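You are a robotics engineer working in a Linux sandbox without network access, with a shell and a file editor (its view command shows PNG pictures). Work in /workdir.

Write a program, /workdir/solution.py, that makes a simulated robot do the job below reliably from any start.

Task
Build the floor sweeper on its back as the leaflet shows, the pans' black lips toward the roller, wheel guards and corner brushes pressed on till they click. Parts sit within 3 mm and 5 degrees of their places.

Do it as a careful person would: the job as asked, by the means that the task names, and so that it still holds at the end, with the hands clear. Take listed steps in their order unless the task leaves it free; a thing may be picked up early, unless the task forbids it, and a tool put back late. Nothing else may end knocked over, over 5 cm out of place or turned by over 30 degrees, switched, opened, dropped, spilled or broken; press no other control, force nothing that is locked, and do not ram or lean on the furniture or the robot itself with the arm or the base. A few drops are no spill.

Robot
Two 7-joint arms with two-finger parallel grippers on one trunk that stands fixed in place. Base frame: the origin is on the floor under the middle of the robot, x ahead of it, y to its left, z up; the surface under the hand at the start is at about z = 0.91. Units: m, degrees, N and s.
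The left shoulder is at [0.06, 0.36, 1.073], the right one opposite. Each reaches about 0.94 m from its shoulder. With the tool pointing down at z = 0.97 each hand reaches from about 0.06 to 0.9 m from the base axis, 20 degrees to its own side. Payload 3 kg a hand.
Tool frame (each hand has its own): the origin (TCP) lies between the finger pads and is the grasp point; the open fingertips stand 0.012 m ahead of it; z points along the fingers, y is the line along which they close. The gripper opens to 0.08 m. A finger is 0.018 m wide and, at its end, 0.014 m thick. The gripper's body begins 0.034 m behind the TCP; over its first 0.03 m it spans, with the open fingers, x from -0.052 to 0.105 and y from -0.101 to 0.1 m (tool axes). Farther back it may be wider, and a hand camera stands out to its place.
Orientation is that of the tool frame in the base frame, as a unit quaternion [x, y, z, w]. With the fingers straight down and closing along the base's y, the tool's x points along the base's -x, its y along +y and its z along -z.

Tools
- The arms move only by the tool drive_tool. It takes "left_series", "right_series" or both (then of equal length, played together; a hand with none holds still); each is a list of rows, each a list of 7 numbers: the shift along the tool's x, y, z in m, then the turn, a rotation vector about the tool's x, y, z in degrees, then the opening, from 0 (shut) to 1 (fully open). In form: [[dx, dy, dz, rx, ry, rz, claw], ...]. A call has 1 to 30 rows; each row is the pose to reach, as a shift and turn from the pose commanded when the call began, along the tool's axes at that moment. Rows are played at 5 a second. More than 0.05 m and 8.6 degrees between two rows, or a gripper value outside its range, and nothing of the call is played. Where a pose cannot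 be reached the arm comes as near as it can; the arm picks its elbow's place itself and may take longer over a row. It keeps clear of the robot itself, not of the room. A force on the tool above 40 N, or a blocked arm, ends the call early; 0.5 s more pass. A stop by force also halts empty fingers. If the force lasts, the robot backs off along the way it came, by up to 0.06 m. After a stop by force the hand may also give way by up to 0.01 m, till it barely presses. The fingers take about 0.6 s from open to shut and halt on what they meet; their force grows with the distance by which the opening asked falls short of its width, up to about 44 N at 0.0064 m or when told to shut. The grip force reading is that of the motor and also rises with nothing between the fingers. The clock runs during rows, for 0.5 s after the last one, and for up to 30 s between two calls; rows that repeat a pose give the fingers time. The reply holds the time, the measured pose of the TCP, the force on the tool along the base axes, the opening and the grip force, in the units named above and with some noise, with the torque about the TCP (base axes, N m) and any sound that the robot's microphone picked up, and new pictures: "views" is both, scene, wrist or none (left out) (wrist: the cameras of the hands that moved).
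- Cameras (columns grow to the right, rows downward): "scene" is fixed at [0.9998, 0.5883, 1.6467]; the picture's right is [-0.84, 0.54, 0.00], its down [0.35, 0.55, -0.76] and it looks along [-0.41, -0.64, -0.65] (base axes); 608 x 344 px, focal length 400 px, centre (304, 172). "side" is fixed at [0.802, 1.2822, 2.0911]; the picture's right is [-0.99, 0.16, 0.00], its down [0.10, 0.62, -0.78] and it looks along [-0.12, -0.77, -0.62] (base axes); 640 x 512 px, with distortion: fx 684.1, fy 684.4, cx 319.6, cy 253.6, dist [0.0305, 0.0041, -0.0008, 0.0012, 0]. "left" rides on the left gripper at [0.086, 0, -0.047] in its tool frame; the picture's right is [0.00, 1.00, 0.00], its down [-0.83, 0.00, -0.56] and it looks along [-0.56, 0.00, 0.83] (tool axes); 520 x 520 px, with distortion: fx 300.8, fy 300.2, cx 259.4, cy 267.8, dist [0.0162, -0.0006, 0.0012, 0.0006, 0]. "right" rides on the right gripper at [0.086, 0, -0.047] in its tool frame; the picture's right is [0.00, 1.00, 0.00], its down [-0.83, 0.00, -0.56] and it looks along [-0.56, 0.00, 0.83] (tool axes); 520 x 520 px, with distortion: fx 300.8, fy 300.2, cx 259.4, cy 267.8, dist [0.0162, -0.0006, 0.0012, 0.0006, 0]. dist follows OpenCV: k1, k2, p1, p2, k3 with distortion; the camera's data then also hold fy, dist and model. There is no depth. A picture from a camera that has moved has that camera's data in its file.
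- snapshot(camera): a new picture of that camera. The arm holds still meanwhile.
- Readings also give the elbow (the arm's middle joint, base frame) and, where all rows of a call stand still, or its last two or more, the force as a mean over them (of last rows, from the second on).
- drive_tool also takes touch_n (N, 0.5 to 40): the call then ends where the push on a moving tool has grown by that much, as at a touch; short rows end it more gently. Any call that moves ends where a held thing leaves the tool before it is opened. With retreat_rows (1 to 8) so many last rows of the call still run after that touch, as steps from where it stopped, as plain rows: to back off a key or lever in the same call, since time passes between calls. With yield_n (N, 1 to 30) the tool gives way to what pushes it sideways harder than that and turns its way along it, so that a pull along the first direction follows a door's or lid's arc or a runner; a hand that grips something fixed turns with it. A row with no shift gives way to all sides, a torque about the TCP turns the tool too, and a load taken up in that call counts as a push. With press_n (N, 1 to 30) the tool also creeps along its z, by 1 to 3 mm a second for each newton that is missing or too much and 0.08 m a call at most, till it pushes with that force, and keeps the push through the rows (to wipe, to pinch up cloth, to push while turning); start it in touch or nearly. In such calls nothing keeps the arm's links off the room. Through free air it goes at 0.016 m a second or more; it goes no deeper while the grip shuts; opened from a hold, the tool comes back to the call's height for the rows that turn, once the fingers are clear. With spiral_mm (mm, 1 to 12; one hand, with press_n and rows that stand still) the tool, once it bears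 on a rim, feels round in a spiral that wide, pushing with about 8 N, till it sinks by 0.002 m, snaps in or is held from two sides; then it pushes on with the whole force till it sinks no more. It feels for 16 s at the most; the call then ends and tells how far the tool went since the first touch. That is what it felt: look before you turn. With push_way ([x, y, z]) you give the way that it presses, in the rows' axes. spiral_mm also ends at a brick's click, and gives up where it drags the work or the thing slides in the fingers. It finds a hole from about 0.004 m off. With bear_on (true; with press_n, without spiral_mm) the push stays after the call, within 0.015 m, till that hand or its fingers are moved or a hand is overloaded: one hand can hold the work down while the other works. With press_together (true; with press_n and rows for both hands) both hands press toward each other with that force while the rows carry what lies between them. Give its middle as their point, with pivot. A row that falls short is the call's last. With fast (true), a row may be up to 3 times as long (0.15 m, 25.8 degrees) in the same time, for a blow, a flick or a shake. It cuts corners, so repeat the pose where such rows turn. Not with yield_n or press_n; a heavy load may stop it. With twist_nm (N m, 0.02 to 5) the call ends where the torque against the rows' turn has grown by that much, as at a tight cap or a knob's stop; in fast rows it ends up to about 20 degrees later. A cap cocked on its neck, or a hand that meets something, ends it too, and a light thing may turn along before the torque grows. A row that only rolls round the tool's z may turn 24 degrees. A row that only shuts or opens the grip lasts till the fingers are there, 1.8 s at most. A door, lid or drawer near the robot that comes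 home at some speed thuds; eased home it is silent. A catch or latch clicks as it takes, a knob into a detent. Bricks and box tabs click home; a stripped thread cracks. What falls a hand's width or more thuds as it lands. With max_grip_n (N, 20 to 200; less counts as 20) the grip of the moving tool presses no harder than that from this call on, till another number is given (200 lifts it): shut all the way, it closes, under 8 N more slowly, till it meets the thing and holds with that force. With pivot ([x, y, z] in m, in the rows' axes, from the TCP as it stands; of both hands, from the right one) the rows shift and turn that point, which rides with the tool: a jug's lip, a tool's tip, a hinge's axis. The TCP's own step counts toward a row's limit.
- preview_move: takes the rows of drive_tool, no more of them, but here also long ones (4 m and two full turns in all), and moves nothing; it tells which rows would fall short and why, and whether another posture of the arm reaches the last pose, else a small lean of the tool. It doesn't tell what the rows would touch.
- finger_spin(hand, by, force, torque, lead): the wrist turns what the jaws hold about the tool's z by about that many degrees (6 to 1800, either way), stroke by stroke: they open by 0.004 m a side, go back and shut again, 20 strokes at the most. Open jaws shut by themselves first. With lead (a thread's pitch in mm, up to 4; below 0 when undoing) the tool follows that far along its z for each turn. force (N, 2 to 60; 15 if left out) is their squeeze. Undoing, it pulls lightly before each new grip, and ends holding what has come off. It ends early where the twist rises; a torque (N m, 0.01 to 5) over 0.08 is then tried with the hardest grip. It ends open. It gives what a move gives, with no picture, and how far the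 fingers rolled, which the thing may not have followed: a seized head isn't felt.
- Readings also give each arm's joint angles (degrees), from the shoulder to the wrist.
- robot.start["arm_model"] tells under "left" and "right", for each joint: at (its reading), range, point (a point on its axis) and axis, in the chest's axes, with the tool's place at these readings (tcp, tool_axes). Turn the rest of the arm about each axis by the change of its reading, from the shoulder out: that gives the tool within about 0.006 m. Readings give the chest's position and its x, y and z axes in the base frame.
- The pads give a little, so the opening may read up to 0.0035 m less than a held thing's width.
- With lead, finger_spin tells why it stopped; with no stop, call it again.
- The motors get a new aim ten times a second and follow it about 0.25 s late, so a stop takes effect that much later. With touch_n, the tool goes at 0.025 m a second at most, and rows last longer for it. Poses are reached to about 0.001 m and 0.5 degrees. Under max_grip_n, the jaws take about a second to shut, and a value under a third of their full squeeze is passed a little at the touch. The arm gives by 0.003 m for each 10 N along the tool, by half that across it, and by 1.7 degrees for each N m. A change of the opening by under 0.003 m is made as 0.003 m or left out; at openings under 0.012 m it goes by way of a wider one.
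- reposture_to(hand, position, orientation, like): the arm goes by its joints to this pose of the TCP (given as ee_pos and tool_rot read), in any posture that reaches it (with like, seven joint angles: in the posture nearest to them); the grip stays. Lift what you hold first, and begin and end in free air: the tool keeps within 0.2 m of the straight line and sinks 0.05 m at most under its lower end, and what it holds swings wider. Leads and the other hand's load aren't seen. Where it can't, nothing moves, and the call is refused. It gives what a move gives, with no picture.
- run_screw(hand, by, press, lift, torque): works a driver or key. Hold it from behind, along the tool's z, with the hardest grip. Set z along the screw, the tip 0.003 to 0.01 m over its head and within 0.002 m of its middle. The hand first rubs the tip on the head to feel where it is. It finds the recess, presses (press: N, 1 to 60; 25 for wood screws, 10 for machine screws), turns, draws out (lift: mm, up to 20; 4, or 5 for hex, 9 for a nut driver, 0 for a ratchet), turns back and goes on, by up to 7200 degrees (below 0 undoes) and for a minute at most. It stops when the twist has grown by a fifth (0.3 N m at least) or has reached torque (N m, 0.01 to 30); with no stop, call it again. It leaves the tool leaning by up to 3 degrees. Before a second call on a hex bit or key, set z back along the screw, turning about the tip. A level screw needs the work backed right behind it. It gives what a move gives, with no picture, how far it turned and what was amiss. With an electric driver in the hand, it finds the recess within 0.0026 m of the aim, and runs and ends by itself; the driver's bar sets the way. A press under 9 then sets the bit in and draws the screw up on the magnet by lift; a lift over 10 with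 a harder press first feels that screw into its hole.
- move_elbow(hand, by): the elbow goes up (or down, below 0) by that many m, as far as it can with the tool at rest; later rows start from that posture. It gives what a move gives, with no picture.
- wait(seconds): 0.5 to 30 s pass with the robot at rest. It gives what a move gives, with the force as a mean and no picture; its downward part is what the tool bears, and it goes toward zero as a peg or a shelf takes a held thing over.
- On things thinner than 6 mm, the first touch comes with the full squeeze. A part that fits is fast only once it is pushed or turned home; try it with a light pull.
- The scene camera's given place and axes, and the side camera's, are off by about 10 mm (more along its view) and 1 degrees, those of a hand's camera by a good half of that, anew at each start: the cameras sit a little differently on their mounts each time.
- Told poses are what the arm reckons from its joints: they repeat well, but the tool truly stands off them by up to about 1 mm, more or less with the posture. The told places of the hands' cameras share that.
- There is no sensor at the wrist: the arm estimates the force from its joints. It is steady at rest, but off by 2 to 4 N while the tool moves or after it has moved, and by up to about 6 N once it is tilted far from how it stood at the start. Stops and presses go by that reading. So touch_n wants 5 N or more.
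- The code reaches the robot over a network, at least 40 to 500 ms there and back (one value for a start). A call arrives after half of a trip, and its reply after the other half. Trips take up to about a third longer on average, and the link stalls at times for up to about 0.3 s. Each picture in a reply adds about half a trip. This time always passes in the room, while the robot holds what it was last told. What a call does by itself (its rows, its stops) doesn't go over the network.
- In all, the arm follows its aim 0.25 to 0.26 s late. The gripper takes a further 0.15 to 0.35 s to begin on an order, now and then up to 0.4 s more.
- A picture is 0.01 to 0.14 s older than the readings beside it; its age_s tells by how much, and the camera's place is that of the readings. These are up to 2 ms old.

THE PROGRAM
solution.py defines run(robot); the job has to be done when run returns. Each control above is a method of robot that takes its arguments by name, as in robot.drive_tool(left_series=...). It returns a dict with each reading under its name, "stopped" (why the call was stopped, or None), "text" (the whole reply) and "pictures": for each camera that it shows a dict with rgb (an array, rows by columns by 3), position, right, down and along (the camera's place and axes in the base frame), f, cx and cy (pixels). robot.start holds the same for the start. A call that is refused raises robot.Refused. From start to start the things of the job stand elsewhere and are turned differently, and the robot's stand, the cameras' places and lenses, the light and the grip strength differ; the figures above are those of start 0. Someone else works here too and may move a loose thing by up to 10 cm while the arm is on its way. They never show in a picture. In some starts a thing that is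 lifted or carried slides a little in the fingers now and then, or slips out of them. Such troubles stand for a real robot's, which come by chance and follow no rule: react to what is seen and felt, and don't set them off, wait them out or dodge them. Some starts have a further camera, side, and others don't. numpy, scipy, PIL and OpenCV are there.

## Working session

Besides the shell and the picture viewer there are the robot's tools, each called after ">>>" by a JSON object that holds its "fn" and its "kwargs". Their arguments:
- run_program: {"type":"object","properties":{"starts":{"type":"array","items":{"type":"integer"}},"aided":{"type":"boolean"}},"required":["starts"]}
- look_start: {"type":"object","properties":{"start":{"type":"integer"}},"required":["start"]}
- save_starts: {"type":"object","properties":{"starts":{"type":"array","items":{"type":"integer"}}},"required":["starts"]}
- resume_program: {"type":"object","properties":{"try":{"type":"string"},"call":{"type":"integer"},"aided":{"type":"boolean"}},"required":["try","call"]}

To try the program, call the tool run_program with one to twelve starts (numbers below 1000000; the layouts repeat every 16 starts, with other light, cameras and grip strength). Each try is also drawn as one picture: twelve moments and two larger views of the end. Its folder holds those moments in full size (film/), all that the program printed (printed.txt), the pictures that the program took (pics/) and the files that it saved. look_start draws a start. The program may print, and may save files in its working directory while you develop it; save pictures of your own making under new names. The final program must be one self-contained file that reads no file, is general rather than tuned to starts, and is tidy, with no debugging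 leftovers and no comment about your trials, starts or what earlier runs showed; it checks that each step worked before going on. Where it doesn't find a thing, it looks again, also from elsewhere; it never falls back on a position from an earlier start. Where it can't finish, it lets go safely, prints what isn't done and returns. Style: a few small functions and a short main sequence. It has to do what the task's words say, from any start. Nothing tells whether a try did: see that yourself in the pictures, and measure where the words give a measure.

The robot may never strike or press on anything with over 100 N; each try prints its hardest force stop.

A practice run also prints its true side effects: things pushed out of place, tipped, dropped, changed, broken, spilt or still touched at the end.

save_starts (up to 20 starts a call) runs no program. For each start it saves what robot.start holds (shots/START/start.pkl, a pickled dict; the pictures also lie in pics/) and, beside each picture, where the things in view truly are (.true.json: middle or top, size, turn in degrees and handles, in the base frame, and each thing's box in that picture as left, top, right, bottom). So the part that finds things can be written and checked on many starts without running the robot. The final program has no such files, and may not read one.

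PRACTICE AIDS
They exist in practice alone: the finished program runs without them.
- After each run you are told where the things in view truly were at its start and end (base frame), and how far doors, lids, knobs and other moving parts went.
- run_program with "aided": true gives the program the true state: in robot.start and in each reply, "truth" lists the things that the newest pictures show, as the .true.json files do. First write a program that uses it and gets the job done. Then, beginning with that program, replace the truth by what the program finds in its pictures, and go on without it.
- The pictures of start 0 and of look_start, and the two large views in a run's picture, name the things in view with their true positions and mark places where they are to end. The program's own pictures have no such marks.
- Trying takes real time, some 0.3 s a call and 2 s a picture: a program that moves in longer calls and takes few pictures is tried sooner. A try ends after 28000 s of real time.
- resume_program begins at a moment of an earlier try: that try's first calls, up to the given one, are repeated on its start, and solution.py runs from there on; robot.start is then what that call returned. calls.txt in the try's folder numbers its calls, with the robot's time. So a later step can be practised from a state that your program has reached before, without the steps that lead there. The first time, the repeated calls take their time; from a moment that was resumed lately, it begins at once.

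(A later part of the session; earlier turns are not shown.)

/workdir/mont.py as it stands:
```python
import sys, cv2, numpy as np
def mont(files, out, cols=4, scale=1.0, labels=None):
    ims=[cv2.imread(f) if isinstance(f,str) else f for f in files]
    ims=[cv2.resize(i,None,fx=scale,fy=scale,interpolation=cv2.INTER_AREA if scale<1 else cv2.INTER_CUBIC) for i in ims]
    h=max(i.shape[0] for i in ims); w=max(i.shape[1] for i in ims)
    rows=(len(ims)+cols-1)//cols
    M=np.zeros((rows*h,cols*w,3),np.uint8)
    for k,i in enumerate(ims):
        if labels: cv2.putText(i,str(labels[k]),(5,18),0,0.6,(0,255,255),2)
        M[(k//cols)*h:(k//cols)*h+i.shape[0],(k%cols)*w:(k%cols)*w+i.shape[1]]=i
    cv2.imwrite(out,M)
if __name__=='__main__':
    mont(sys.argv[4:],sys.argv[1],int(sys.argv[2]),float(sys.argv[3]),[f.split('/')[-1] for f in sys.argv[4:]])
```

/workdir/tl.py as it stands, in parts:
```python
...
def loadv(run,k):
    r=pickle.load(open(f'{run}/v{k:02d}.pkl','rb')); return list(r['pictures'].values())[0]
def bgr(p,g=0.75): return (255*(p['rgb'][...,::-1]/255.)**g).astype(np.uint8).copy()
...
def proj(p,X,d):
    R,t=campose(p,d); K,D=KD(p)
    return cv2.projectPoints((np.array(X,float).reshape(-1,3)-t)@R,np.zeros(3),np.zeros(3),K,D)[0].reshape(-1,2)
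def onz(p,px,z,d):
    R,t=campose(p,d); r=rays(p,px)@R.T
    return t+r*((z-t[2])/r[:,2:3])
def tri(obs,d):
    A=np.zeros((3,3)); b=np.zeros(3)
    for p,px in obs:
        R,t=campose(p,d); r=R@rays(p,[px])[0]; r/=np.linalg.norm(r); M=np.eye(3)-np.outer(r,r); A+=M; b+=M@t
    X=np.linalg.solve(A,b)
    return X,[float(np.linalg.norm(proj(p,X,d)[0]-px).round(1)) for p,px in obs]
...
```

View /workdir/v/a.png

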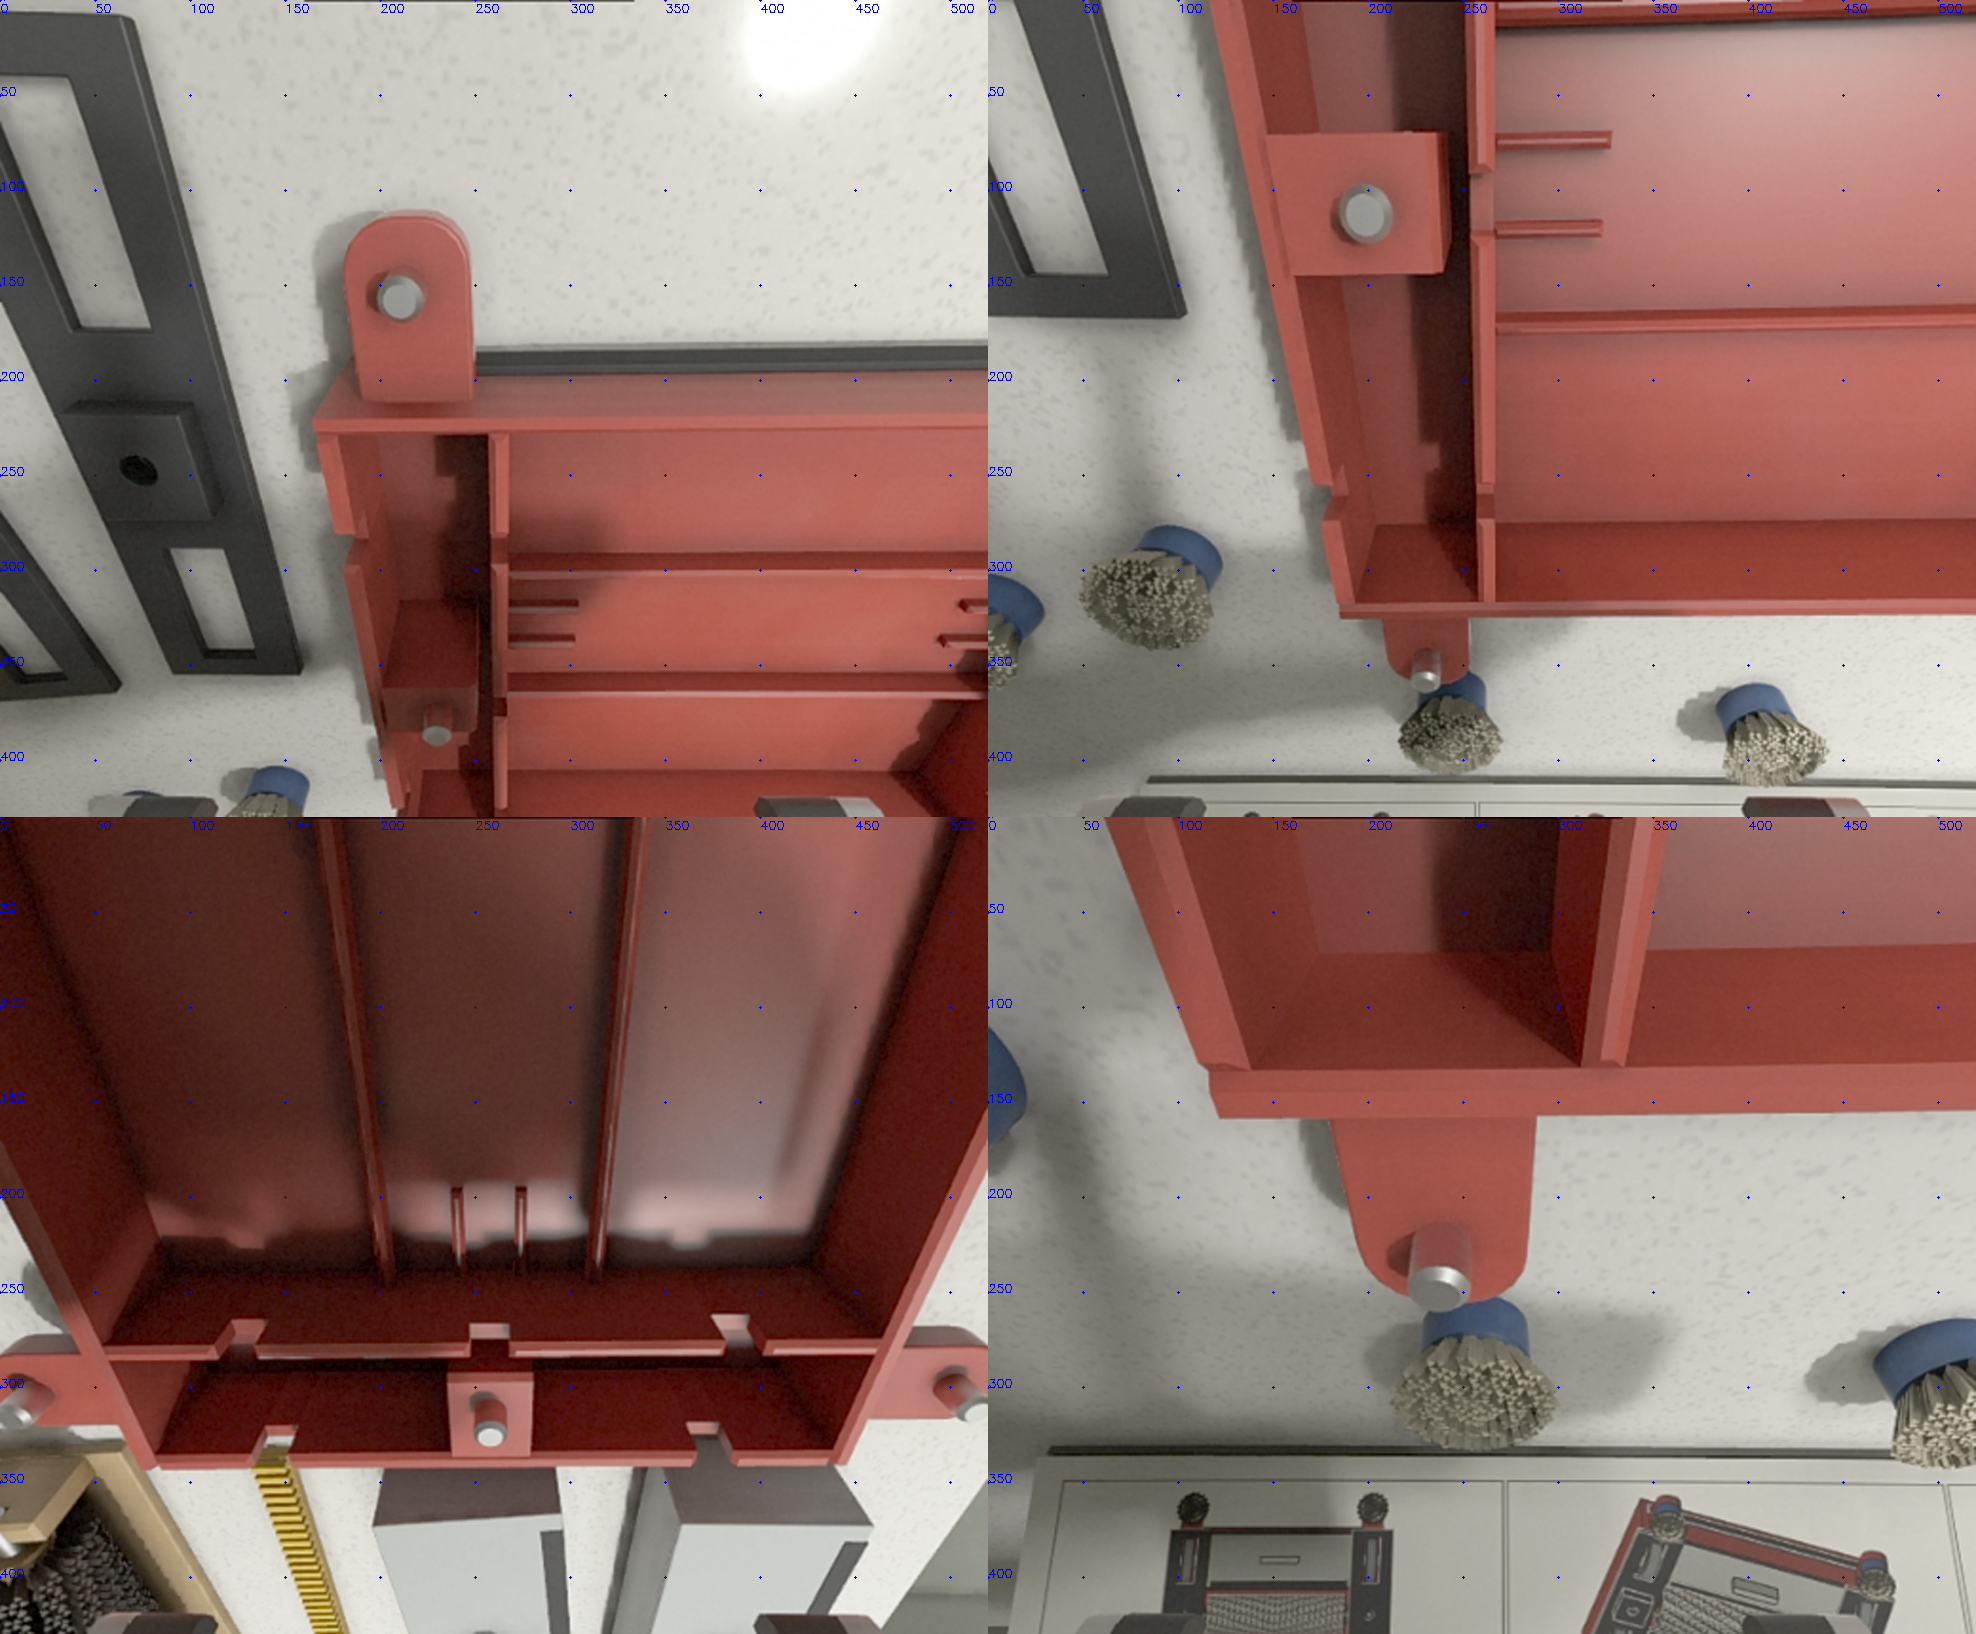

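```bash
cd /workdir; cat > ba0.py <<'E'
from tl import *
R='runs/005_start14'
O={9:[('e',1,-1,209.5,157.9),('g',1,0,229,386.3),('c',1,-1,164.8,220)],
8:[('g',1,0,197.9,112.7),('e',1,1,230,359),('c',1,1,185.3,324.2)],
14:[('g',-1,0,257.4,325.3),('c',-1,1,79,342.1),('c',-1,-1,444.8,339.5),('e',-1,1,3.7,315.8),('e',-1,-1,512.7,311.6)],
26:[('e',1,1,236.3,249),('c',1,1,121.1,157.9)],
2:[('e',1,-1,94.7,113.7),('e',-1,-1,424.2,109.5),('g',1,0,110.5,287.4),('g',-1,0,410.5,286.3),('e',1,1,133.7,419),('e',-1,1,389.5,417.9)],
3:[('e',1,1,85.3,129.5),('e',1,-1,427.4,128.4),('g',1,0,255.8,125.3),('g',-1,0,257.9,420),('e',-1,1,110.5,414.7),('e',-1,-1,406.3,413.7)],
4:[('e',-1,1,90.5,160),('e',1,1,397.9,129.5),('g',-1,0,112.6,324.2),('g',1,0,406.3,296.8),('e',-1,-1,141,459)]}
V={k:loadv(R,k) for k in range(27)}
def res(x):
    d=x[:6]; Rh=Rot.from_euler('z',x[8]).as_matrix(); t=np.array([x[6],x[7],0.91]); o=[]
    for k,l in O.items():
        for ty,a,b,px,py in l:
            m={'e':x[9:12],'g':[x[12],0,x[13]],'c':x[14:17]}[ty]*np.array([a,b,1])
            o+=list(proj(V[k],t+Rh@m,d)[0]-[px,py])
    return np.array(o)
x=np.r_[np.zeros(6),0.634,0.023,np.radians(-134),0.107,0.115,0.03,0.107,0.049,0.125,0.09,0.04]
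r=least_squares(res,x,x_scale=0.01,loss='soft_l1'); x=r.x
print(np.abs(r.fun).round(1)); print((x[:3]*1e3).round(2),np.degrees(x[3:6]).round(2),x[6:8],np.degrees(x[8]),(x[9:]*1e3).round(1))
np.save('x005.npy',x)
E
python3 ba0.py
```

```text
[0.3 0.6 0.2 0.3 0.8 0.4 0.2 0.1 0.4 0.3 0.6 0.7 0.1 0.3 4.2 0.3 0.9 0.6
 3.3 0.1 0.3 0.4 0.  0.9 0.3 0.9 0.4 0.1 0.1 0.1 0.4 0.9 0.2 0.2 0.5 0.7
 0.7 1.6 0.2 0.1 0.2 0.8 0.4 0.8 0.2 1.  0.1 1.2 0.3 1.4 0.5 1.  0.9 0.2
 0.1 0.1 0.1 0.5 0.7 0.5]
[ 2.4  -7.79  8.85] [ 0.54 -0.28  0.02] [0.63342678 0.02275096] -133.49047752282368 [104.8 115.   42.  105.8  48.7 124.8  91.9  40.3]
```

```bash
cd /workdir; cat >> tl.py <<'E'
def rect(p,d,O,ax,ay,xr,yr,res,grid=0.01,g=0.65):
    """picture of the plane O+x*ax+y*ay"""
    xs=np.arange(xr[0],xr[1],res); ys=np.arange(yr[1],yr[0],-res)
    X,Y=np.meshgrid(xs,ys); P=O+X[...,None]*ax+Y[...,None]*ay
    px=proj(p,P.reshape(-1,3),d).reshape(*X.shape,2).astype(np.float32)
    im=cv2.remap(bgr(p,g),px[...,0],px[...,1],cv2.INTER_CUBIC)
    if grid:
        for x in np.arange(np.ceil(xr[0]/grid)*grid,xr[1],grid):
            c=int(round((x-xr[0])/res)); cv2.putText(im,'%d'%round(x*1000),(c-8,12),0,0.38,(255,80,0),1)
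            for y in np.arange(np.ceil(yr[0]/grid)*grid,yr[1],grid):
                r=int(round((yr[1]-y)/res)); cv2.drawMarker(im,(c,r),(255,160,0),0,5)
                cv2.putText(im,'%d'%round(y*1000),(0,r+4),0,0.38,(255,80,0),1)
    return im
E
python3 - <<'E'
from tl import *
R='runs/005_start14'; x=np.load('x005.npy'); d=x[:6]
Rh=Rot.from_euler('z',x[8]).as_matrix(); t=np.array([x[6],x[7],0.91]); U,Vv,Z=Rh.T
V={k:loadv(R,k) for k in range(27)}
r=0.00016
ims=[rect(V[8],d,t+Z*0.04,U,Vv,(0.04,0.14),(-0.03,0.1),r),
rect(V[9],d,t+Z*0.04,U,Vv,(0.04,0.14),(-0.135,-0.005),r),
rect(V[8],d,t+Z*0.004,U,Vv,(0.04,0.14),(-0.03,0.1),r)]
mont(ims,'v/a.png',3,1)
ims=[rect(V[14],d,t-U*0.087,Vv,Z,(-0.1,0.1),(-0.01,0.055),r,g=0.45),rect(V[14],d,t-U*0.122,Vv,Z,(-0.1,0.1),(0.01,0.055),r,g=0.45),rect(V[16],d,t-U*0.125,Vv,Z,(-0.135,0.065),(-0.01,0.055),r,g=0.45)]
mont(ims,'v/b.png',1,1)
E
```

```text
(no output)
```

View /workdir/v/a.png

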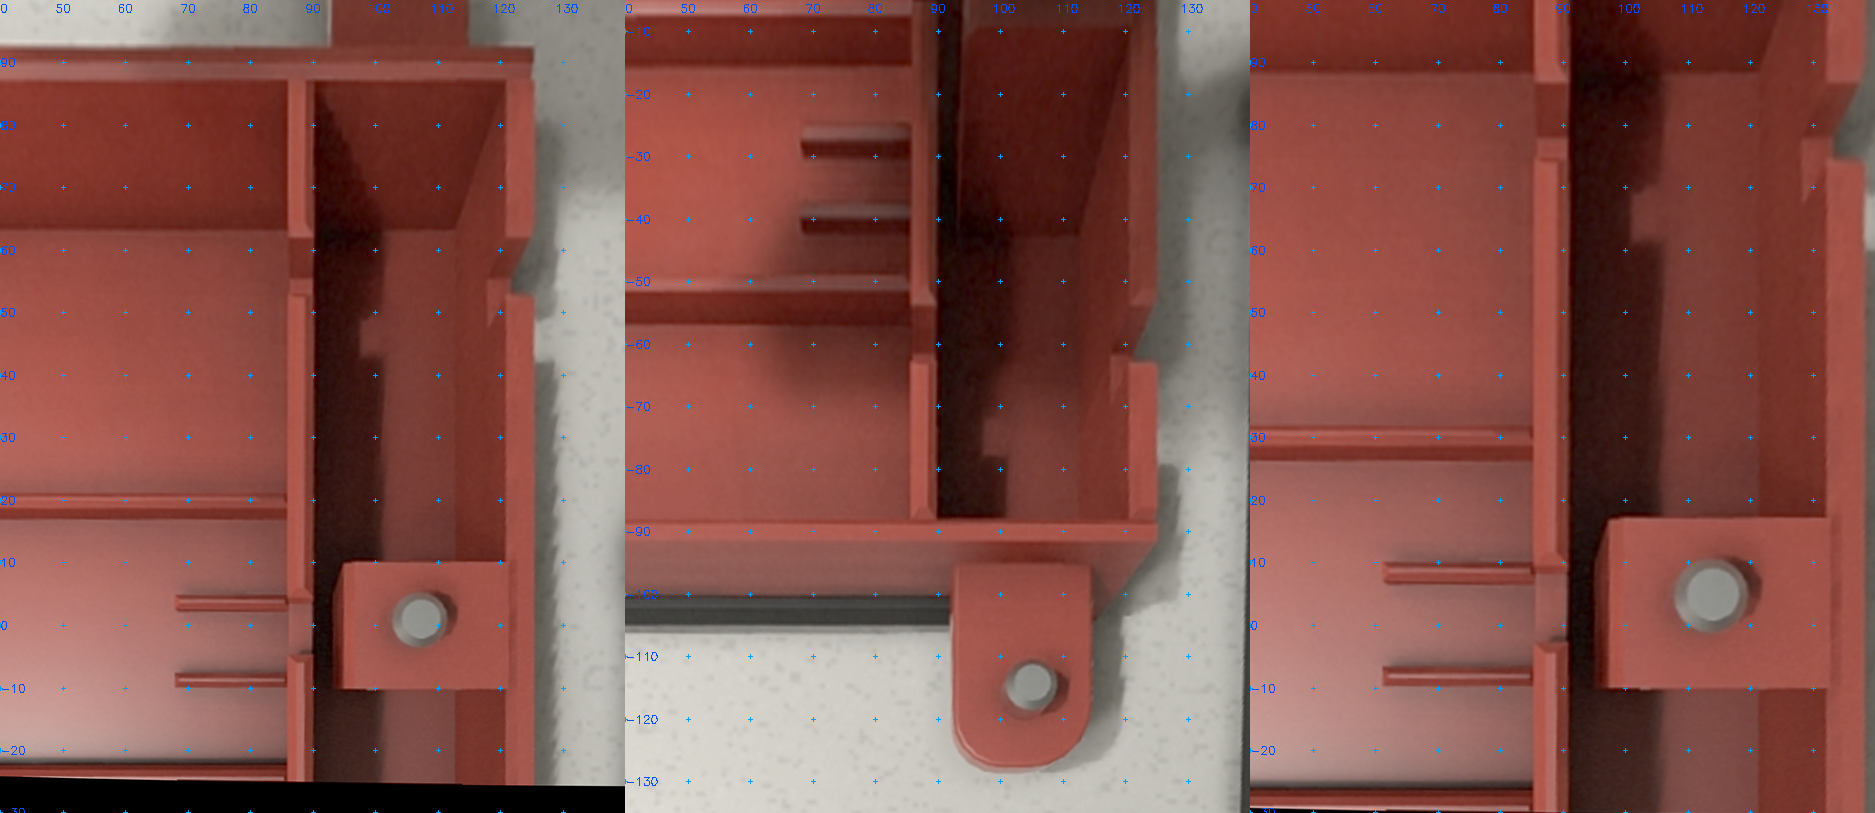

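View /workdir/v/b.png

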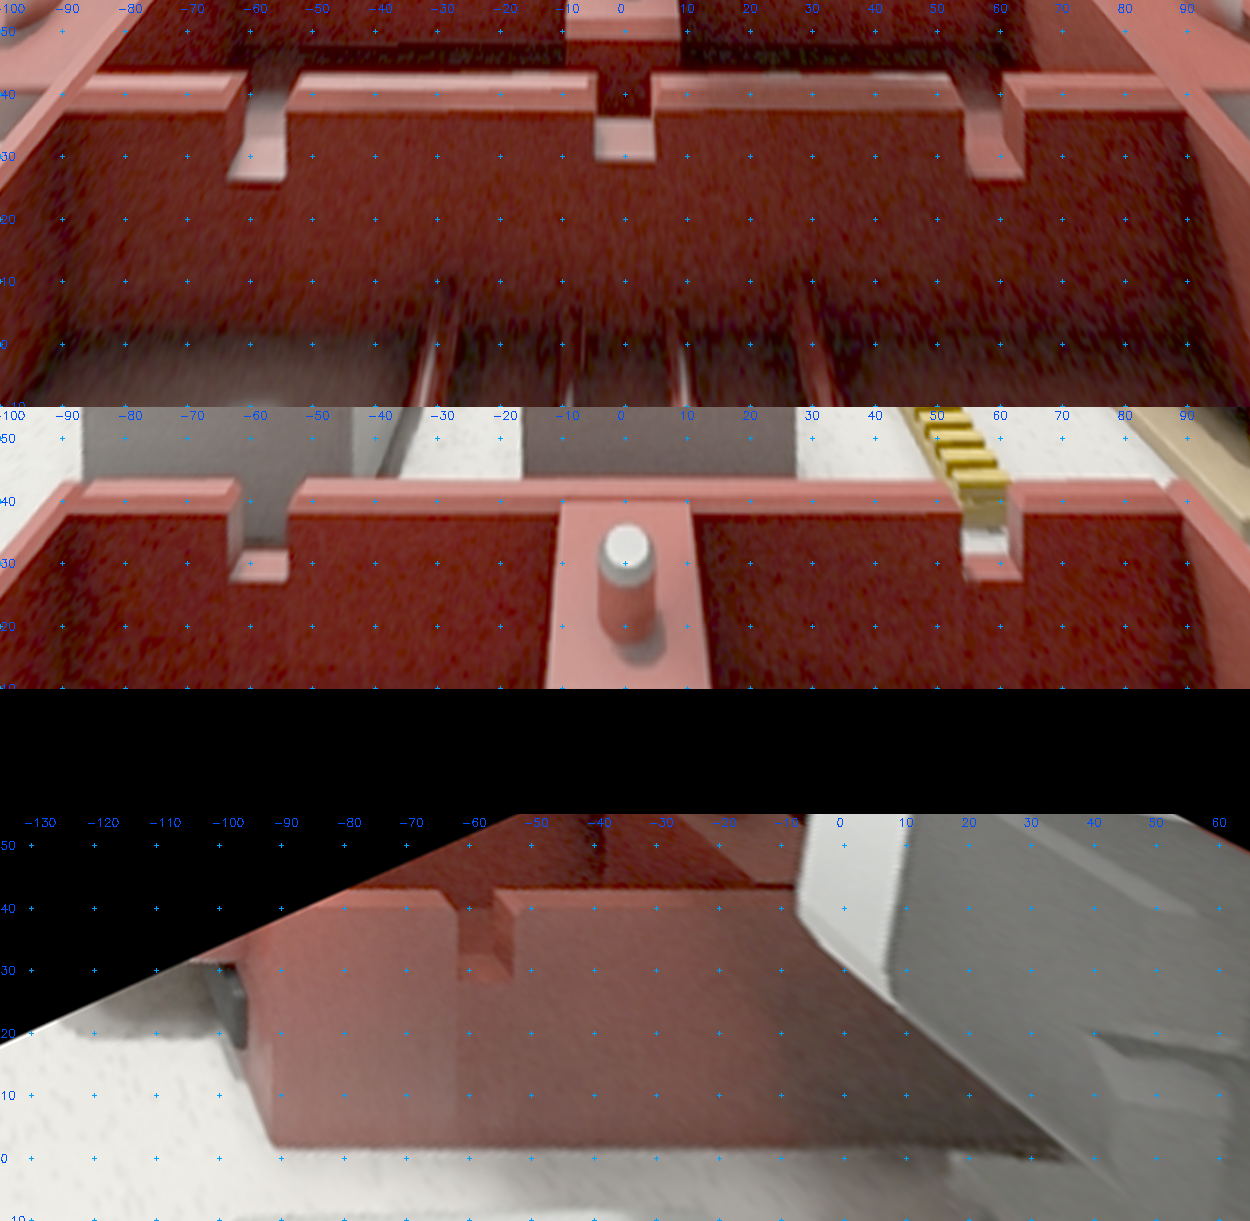

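```bash
cd /workdir; python3 - <<'E'
from tl import *
R='runs/005_start14'; x=np.load('x005.npy'); d=x[:6]
V={k:loadv(R,k) for k in range(27)}
def fr(x,y,yaw):
    Rh=Rot.from_euler('z',yaw,degrees=True).as_matrix(); return np.array([x,y,0.91]),*Rh.T
r=0.0002
t,U,W,Z=fr(0.739,0.255,-134)
ims=[rect(V[16],d,t+Z*0.036,U,W,(-0.095,0.095),(-0.04,0.04),r,g=1.2),rect(V[16],d,t+Z*0.048,U,W,(-0.095,0.095),(-0.04,0.04),r,g=1.2)]
ims+=[rect(V[17],d,t+Z*0.036,U,W,(-0.095,0.095),(-0.04,0.04),r,g=1.2),rect(V[17],d,t+Z*0.048,U,W,(-0.095,0.095),(-0.04,0.04),r,g=1.2)]
ims+=[rect(V[15],d,t+U*0.085,W,Z,(-0.095,0.095),(-0.02,0.06),r,g=1)]
t,U,W,Z=fr(0.855,0.147,-132)
ims+=[rect(V[12],d,t+Z*0.009,U,W,(-0.095,0.095),(-0.04,0.04),r,g=1)]
t,U,W,Z=fr(0.414,-0.13,-128)
ims+=[rect(V[23],d,t+Z*0.004,W,-U,(-0.095,0.095),(-0.04,0.04),r,g=0.5),rect(V[22],d,t+Z*0.014,W,-U,(-0.095,0.095),(-0.04,0.04),r,g=0.5)]
mont(ims,'v/a.png',2,1)
r=0.00015
t,U,W,Z=fr(0.36,-0.214,-131)
ims=[rect(V[24],d,t+Z*0.032,U,W,(-0.04,0.04),(-0.11,-0.04),r),rect(V[24],d,t+Z*0.032,U,W,(-0.04,0.04),(-0.035,0.035),r),rect(V[25],d,t-U*0.019,W,Z,(-0.04,0.04),(-0.005,0.065),r)]
t,U,W,Z=fr(0.687,-0.167,-134)
ims+=[rect(V[26],d,t,U,Z,(-0.04,0.04),(-0.02,0.05),r)]
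t,U,W,Z=fr(0.913,0.101,-130)
ims+=[rect(V[12],d,t+Z*0.03,U,W,(0.04,0.12),(-0.035,0.035),r),rect(V[13],d,t+U*0.0945,W,Z,(-0.04,0.04),(-0.01,0.06),r)]
mont(ims,'v/b.png',3,1)
E
```

```text
(no output)
```

View /workdir/v/a.png

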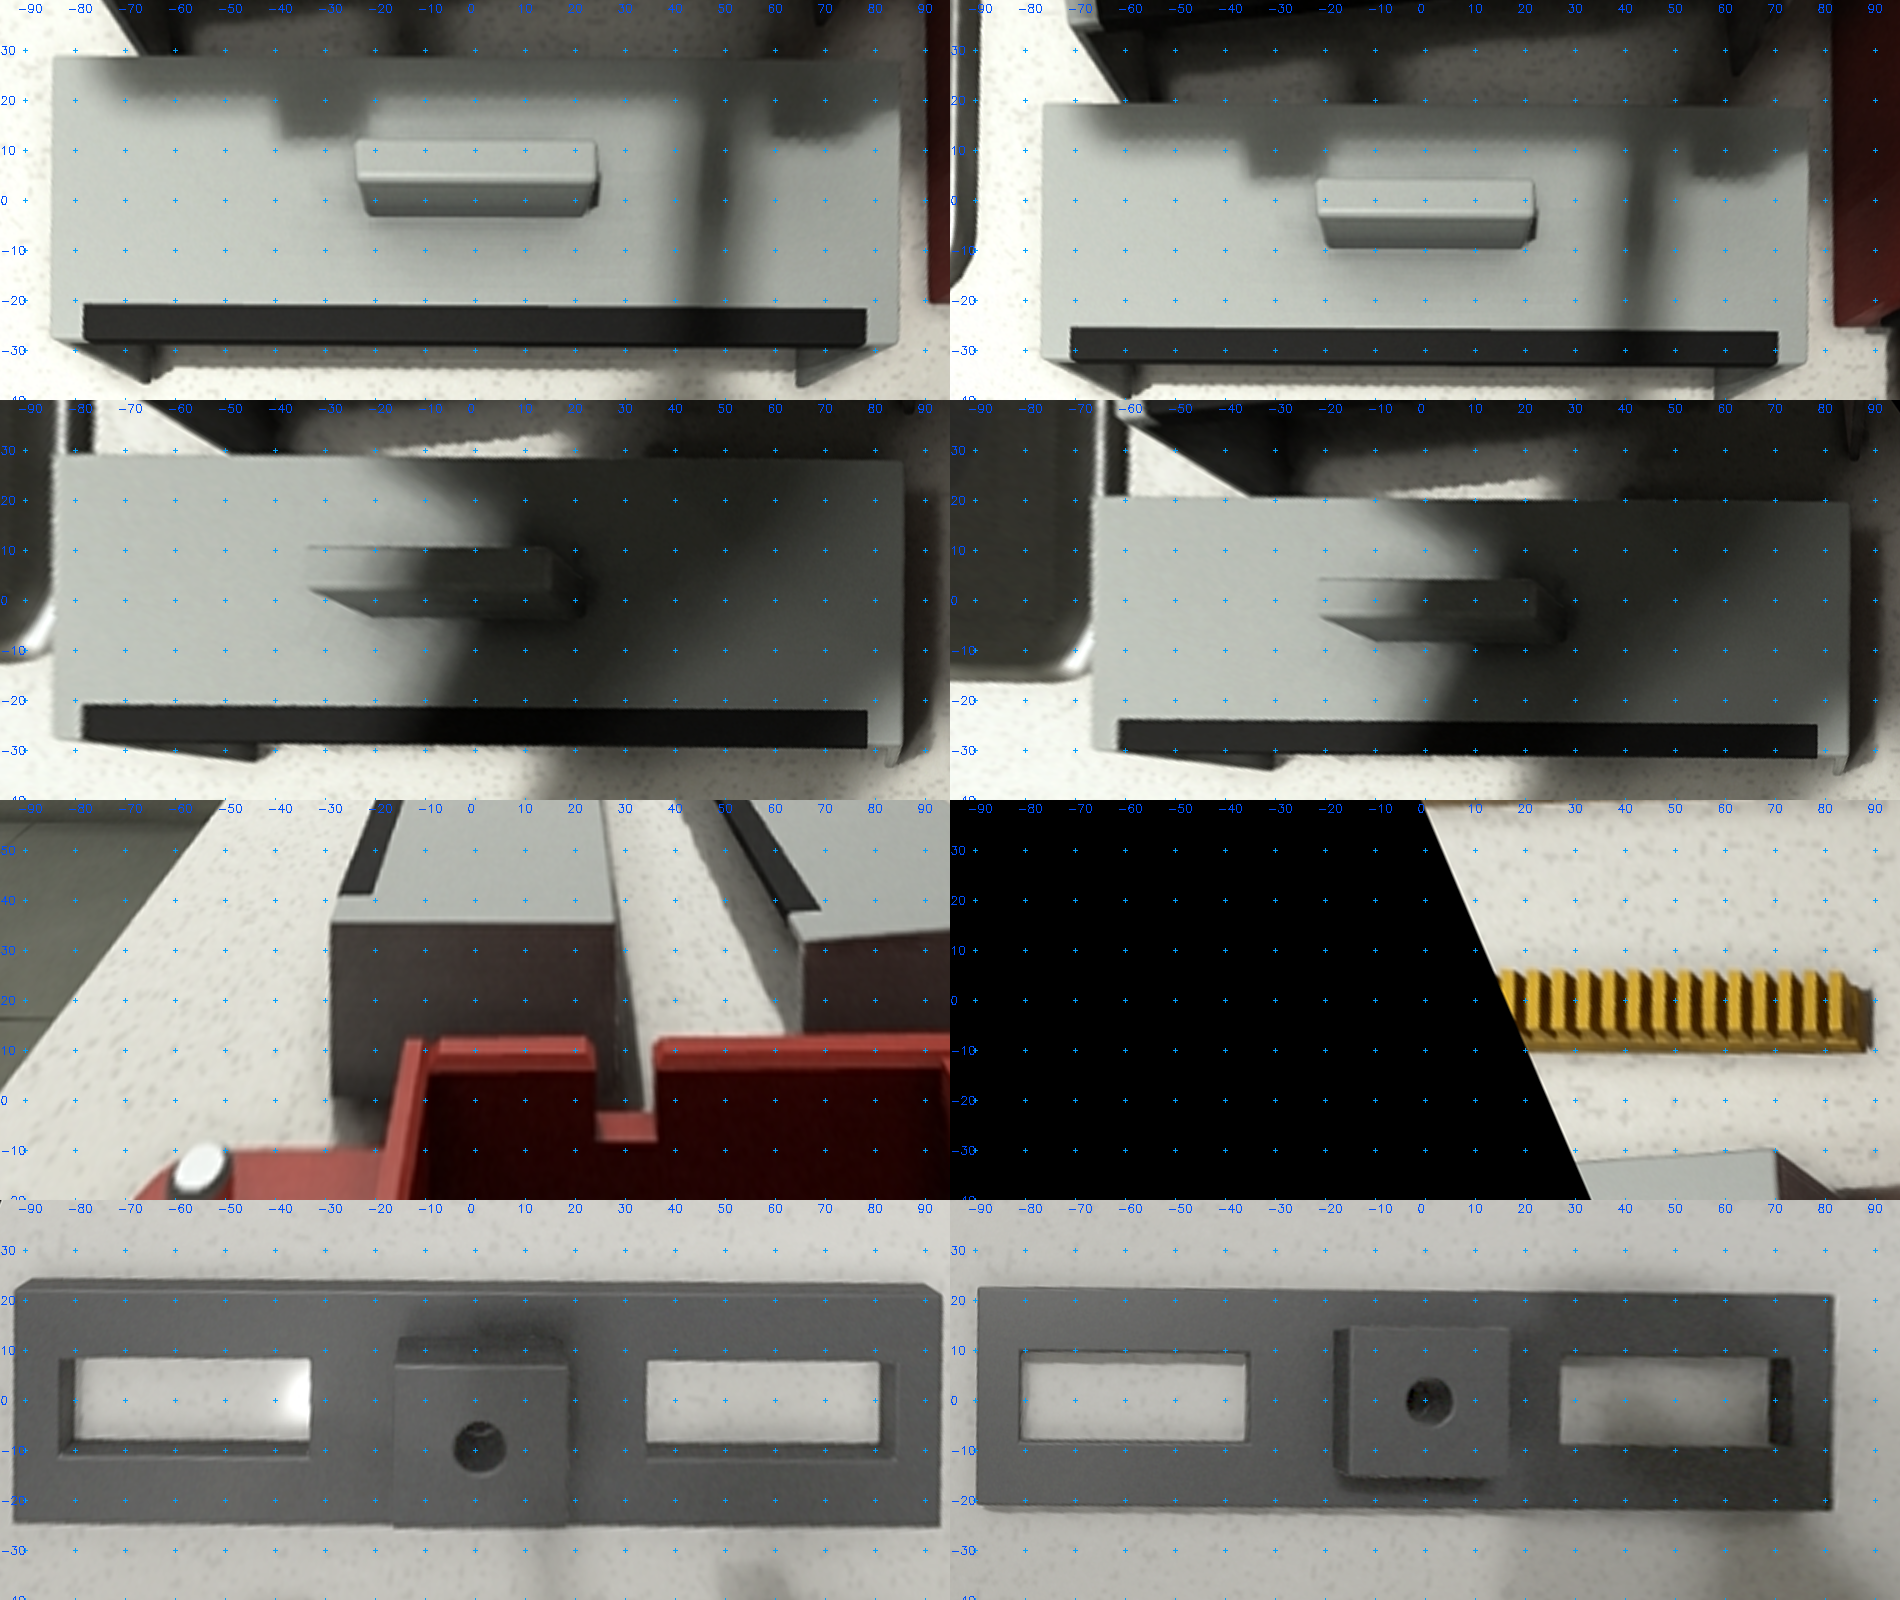

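View /workdir/v/b.png

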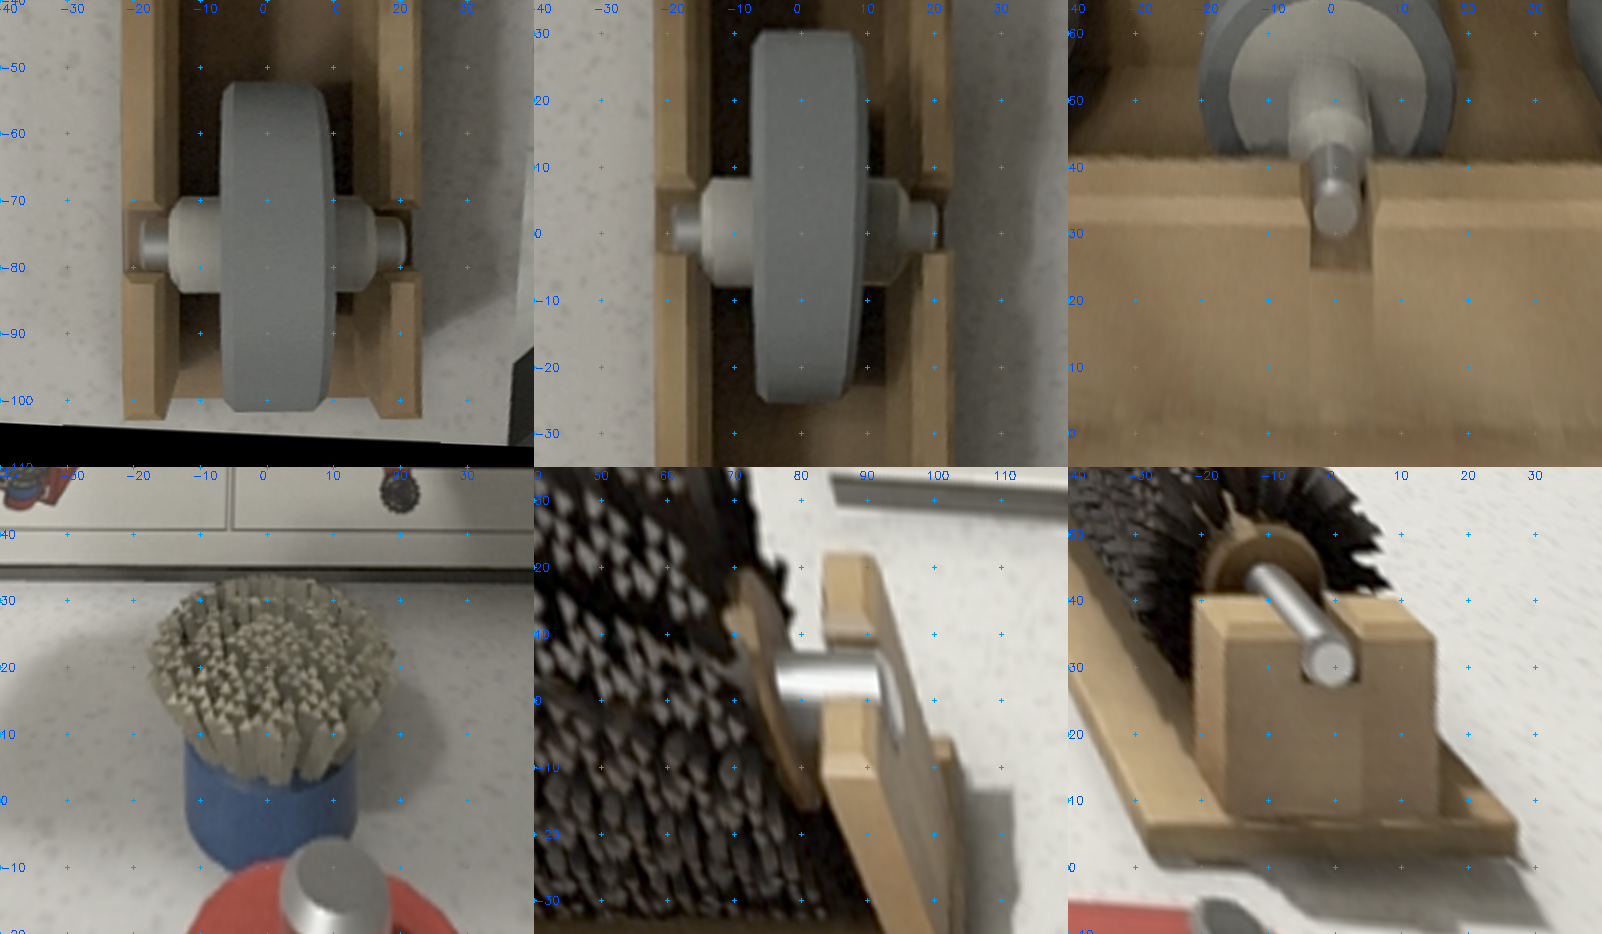

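```bash
cd /workdir; python3 - <<'E'
from tl import *
R='runs/005_start14'; x=np.load('x005.npy'); d=x[:6]
Rh=Rot.from_euler('z',-135,degrees=True).as_matrix(); t=np.array([x[6],x[7],0.91])
V={k:loadv(R,k) for k in range(27)}
H=lambda X:((X-t)@Rh*1000).round(0)
X,e=tri([(V[0],(209/.95,338/.95)),(V[1],((577-494)/.95,335/.95))],d); print('cab corner',H(X),X,e)
X,e=tri([(V[0],(153/.95,208/.95)),(V[0],(153/.95,208/.95)),(V[1],(-110,219))],d); print('leaf',H(X),e)
print('leaf foot',H(onz(V[8],[(85,411),(519,412)],0.91,d)))
print('counter front',H(onz(V[2],[(0,16),(519,22)],0.91,d)))
ims=[]
for i in (0,4):
    s=pickle.load(open(f'shots/{i}/start.pkl','rb'))
    for c in('side','scene'):
        im=cv2.resize(bgr(s['pictures'][c])[:300,:400],None,fx=2.2,fy=2.2,interpolation=cv2.INTER_CUBIC)
        for xx in range(0,400,50):
            cv2.putText(im,str(xx),(int((xx+.5)*2.2),12),0,0.4,(255,0,0),1); cv2.putText(im,str(xx),(0,int((xx+.5)*2.2)),0,0.4,(255,0,0),1)
        ims.append(im)
mont(ims,'v/a.png',2,1)
E
python3 - <<'E'
import json,pickle,numpy as np
for i in range(16):
    th={}
    for c in ('scene','side','left','right'):
        for t in json.load(open(f'/workdir/shots/{i}/pics/000_{c}.true.json'))['things']: th[(t['name'],tuple(t['centre']))]=t
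    h=[t for t in th.values() if 'housing' in t['name']][0]; a=np.radians(h['yaw']); R=np.array([[np.cos(a),-np.sin(a)],[np.sin(a),np.cos(a)]])
    f=lambda p:'%d,%d'%tuple((np.array(p[:2])-h['centre'][:2])@R*1000)
    print(i,'Ls',f([.06,.36]),'Rs',f([.06,-.36]),' '.join(t['name'].split()[-1][:4]+' '+f(t['centre']) for t in th.values() if 'hous' not in t['name'] and 'sweeper wheel' not in t['name']))
E
```

```text
cab corner [162. 445. 518.] [ 0.83302426 -0.40654373  1.42792262] [0.6, 0.6]
leaf [184. 222. 252.] [0.7, 0.7, 1.4]
leaf foot [[ 232.  235.    0.]
 [-130.  230.    0.]]
counter front [[ 188. -184.    0.]
 [-179. -185.    0.]]
0 Ls 104,-736 Rs 613,-227 comb -255,60 roll -253,129 pan -241,-110 pan -272,4 guar 177,-55 guar 264,-48 brus -76,166 brus 120,175 brus 222,136 brus 340,249 rack 353,-11
1 Ls 182,-618 Rs 709,-127 comb -248,73 roll -243,206 pan -269,-90 pan -261,-9 guar 172,-15 guar 246,-32 brus 192,176 brus 204,115 brus 17,169 brus 271,124 leaf 87,328
2 Ls 160,-681 Rs 678,-181 comb 26,169 roll -241,110 pan -232,-94 pan -237,0 guar 187,-16 guar 277,-45 brus 225,150 brus 313,295 brus 154,169 brus 287,127 rack 361,30
3 Ls 174,-654 Rs 665,-127 comb -273,63 roll -225,180 pan -254,-86 pan -235,2 guar 171,-19 guar 247,-9 brus 238,130 brus -52,198 brus 155,183 brus 340,274 rack 333,43
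4 Ls 121,-389 Rs 841,-364 comb -251,113 roll -205,183 pan -234,-109 pan -253,-3 guar 175,-11 guar 259,-29 brus 223,120 brus 205,186 brus 101,211 brus -33,191 rack 341,57
5 Ls 165,-612 Rs 628,-61 comb -254,202 roll -260,119 pan -237,-114 pan -260,37 guar 186,-14 guar 272,-27 brus 172,120 brus 248,120 brus 31,182 brus 174,182 leaf 98,337
6 Ls 291,-667 Rs 773,-132 comb -237,23 roll -246,89 pan -242,-169 pan -269,-58 guar 178,-21 guar 252,-97 brus 45,-175 brus 249,78 brus 179,126 brus 244,145 rack 339,26
7 Ls 194,-577 Rs 720,-86 comb -257,97 roll -240,178 pan -242,-82 pan -253,16 guar 191,-37 guar 263,-1 brus 21,179 brus 256,182 brus 149,178 brus 376,216 rack 336,11
8 Ls 207,-652 Rs 725,-151 comb -278,49 roll -239,124 pan -245,-101 pan -241,-19 guar 179,0 guar 249,-36 brus 367,247 brus 181,-140 brus 182,131 brus 273,96 rack 342,1
9 Ls 304,-550 Rs 767,1 comb -268,55 roll -273,115 pan -232,-95 pan -252,-8 guar 182,-13 guar 262,18 brus 184,129 brus 252,154 brus 43,180 brus 296,311 rack 340,63
10 Ls 170,-662 Rs 670,-144 comb -251,77 roll -251,162 pan -262,-78 pan -278,17 guar 182,4 guar 251,4 brus 40,187 brus 254,147 brus 243,211 brus 345,246 rack 337,39
11 Ls 163,-590 Rs 706,-118 comb -250,70 roll -236,140 pan -283,-65 pan -250,6 guar 181,-4 guar 251,-35 brus -18,178 brus 260,100 brus 47,178 brus 243,164 leaf 81,319
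12 Ls 101,-400 Rs 820,-387 comb -272,41 roll -232,184 pan -238,-123 pan -250,-17 guar 171,-11 guar 255,-31 brus 93,186 brus 240,184 brus 180,140 brus -18,190 rack 352,37
13 Ls 172,-603 Rs 663,-77 comb -229,174 roll -252,104 pan -273,-89 pan -265,18 guar 176,-5 guar 242,-18 brus 250,201 brus 240,131 brus 182,200 brus 88,192 rack 337,67
14 Ls 156,-647 Rs 674,-146 comb -242,72 roll -249,146 pan -239,-85 pan -237,-1 guar 182,-64 guar 262,-51 brus -15,178 brus 249,122 brus 99,170 brus 184,104 rack 358,5
15 Ls 176,-623 Rs 711,-141 comb -245,96 roll -240,166 pan -238,-53 pan -264,36 guar 176,-46 guar 264,-42 brus 67,187 brus 217,178 brus 134,177 brus 236,93 rack 344,1
```

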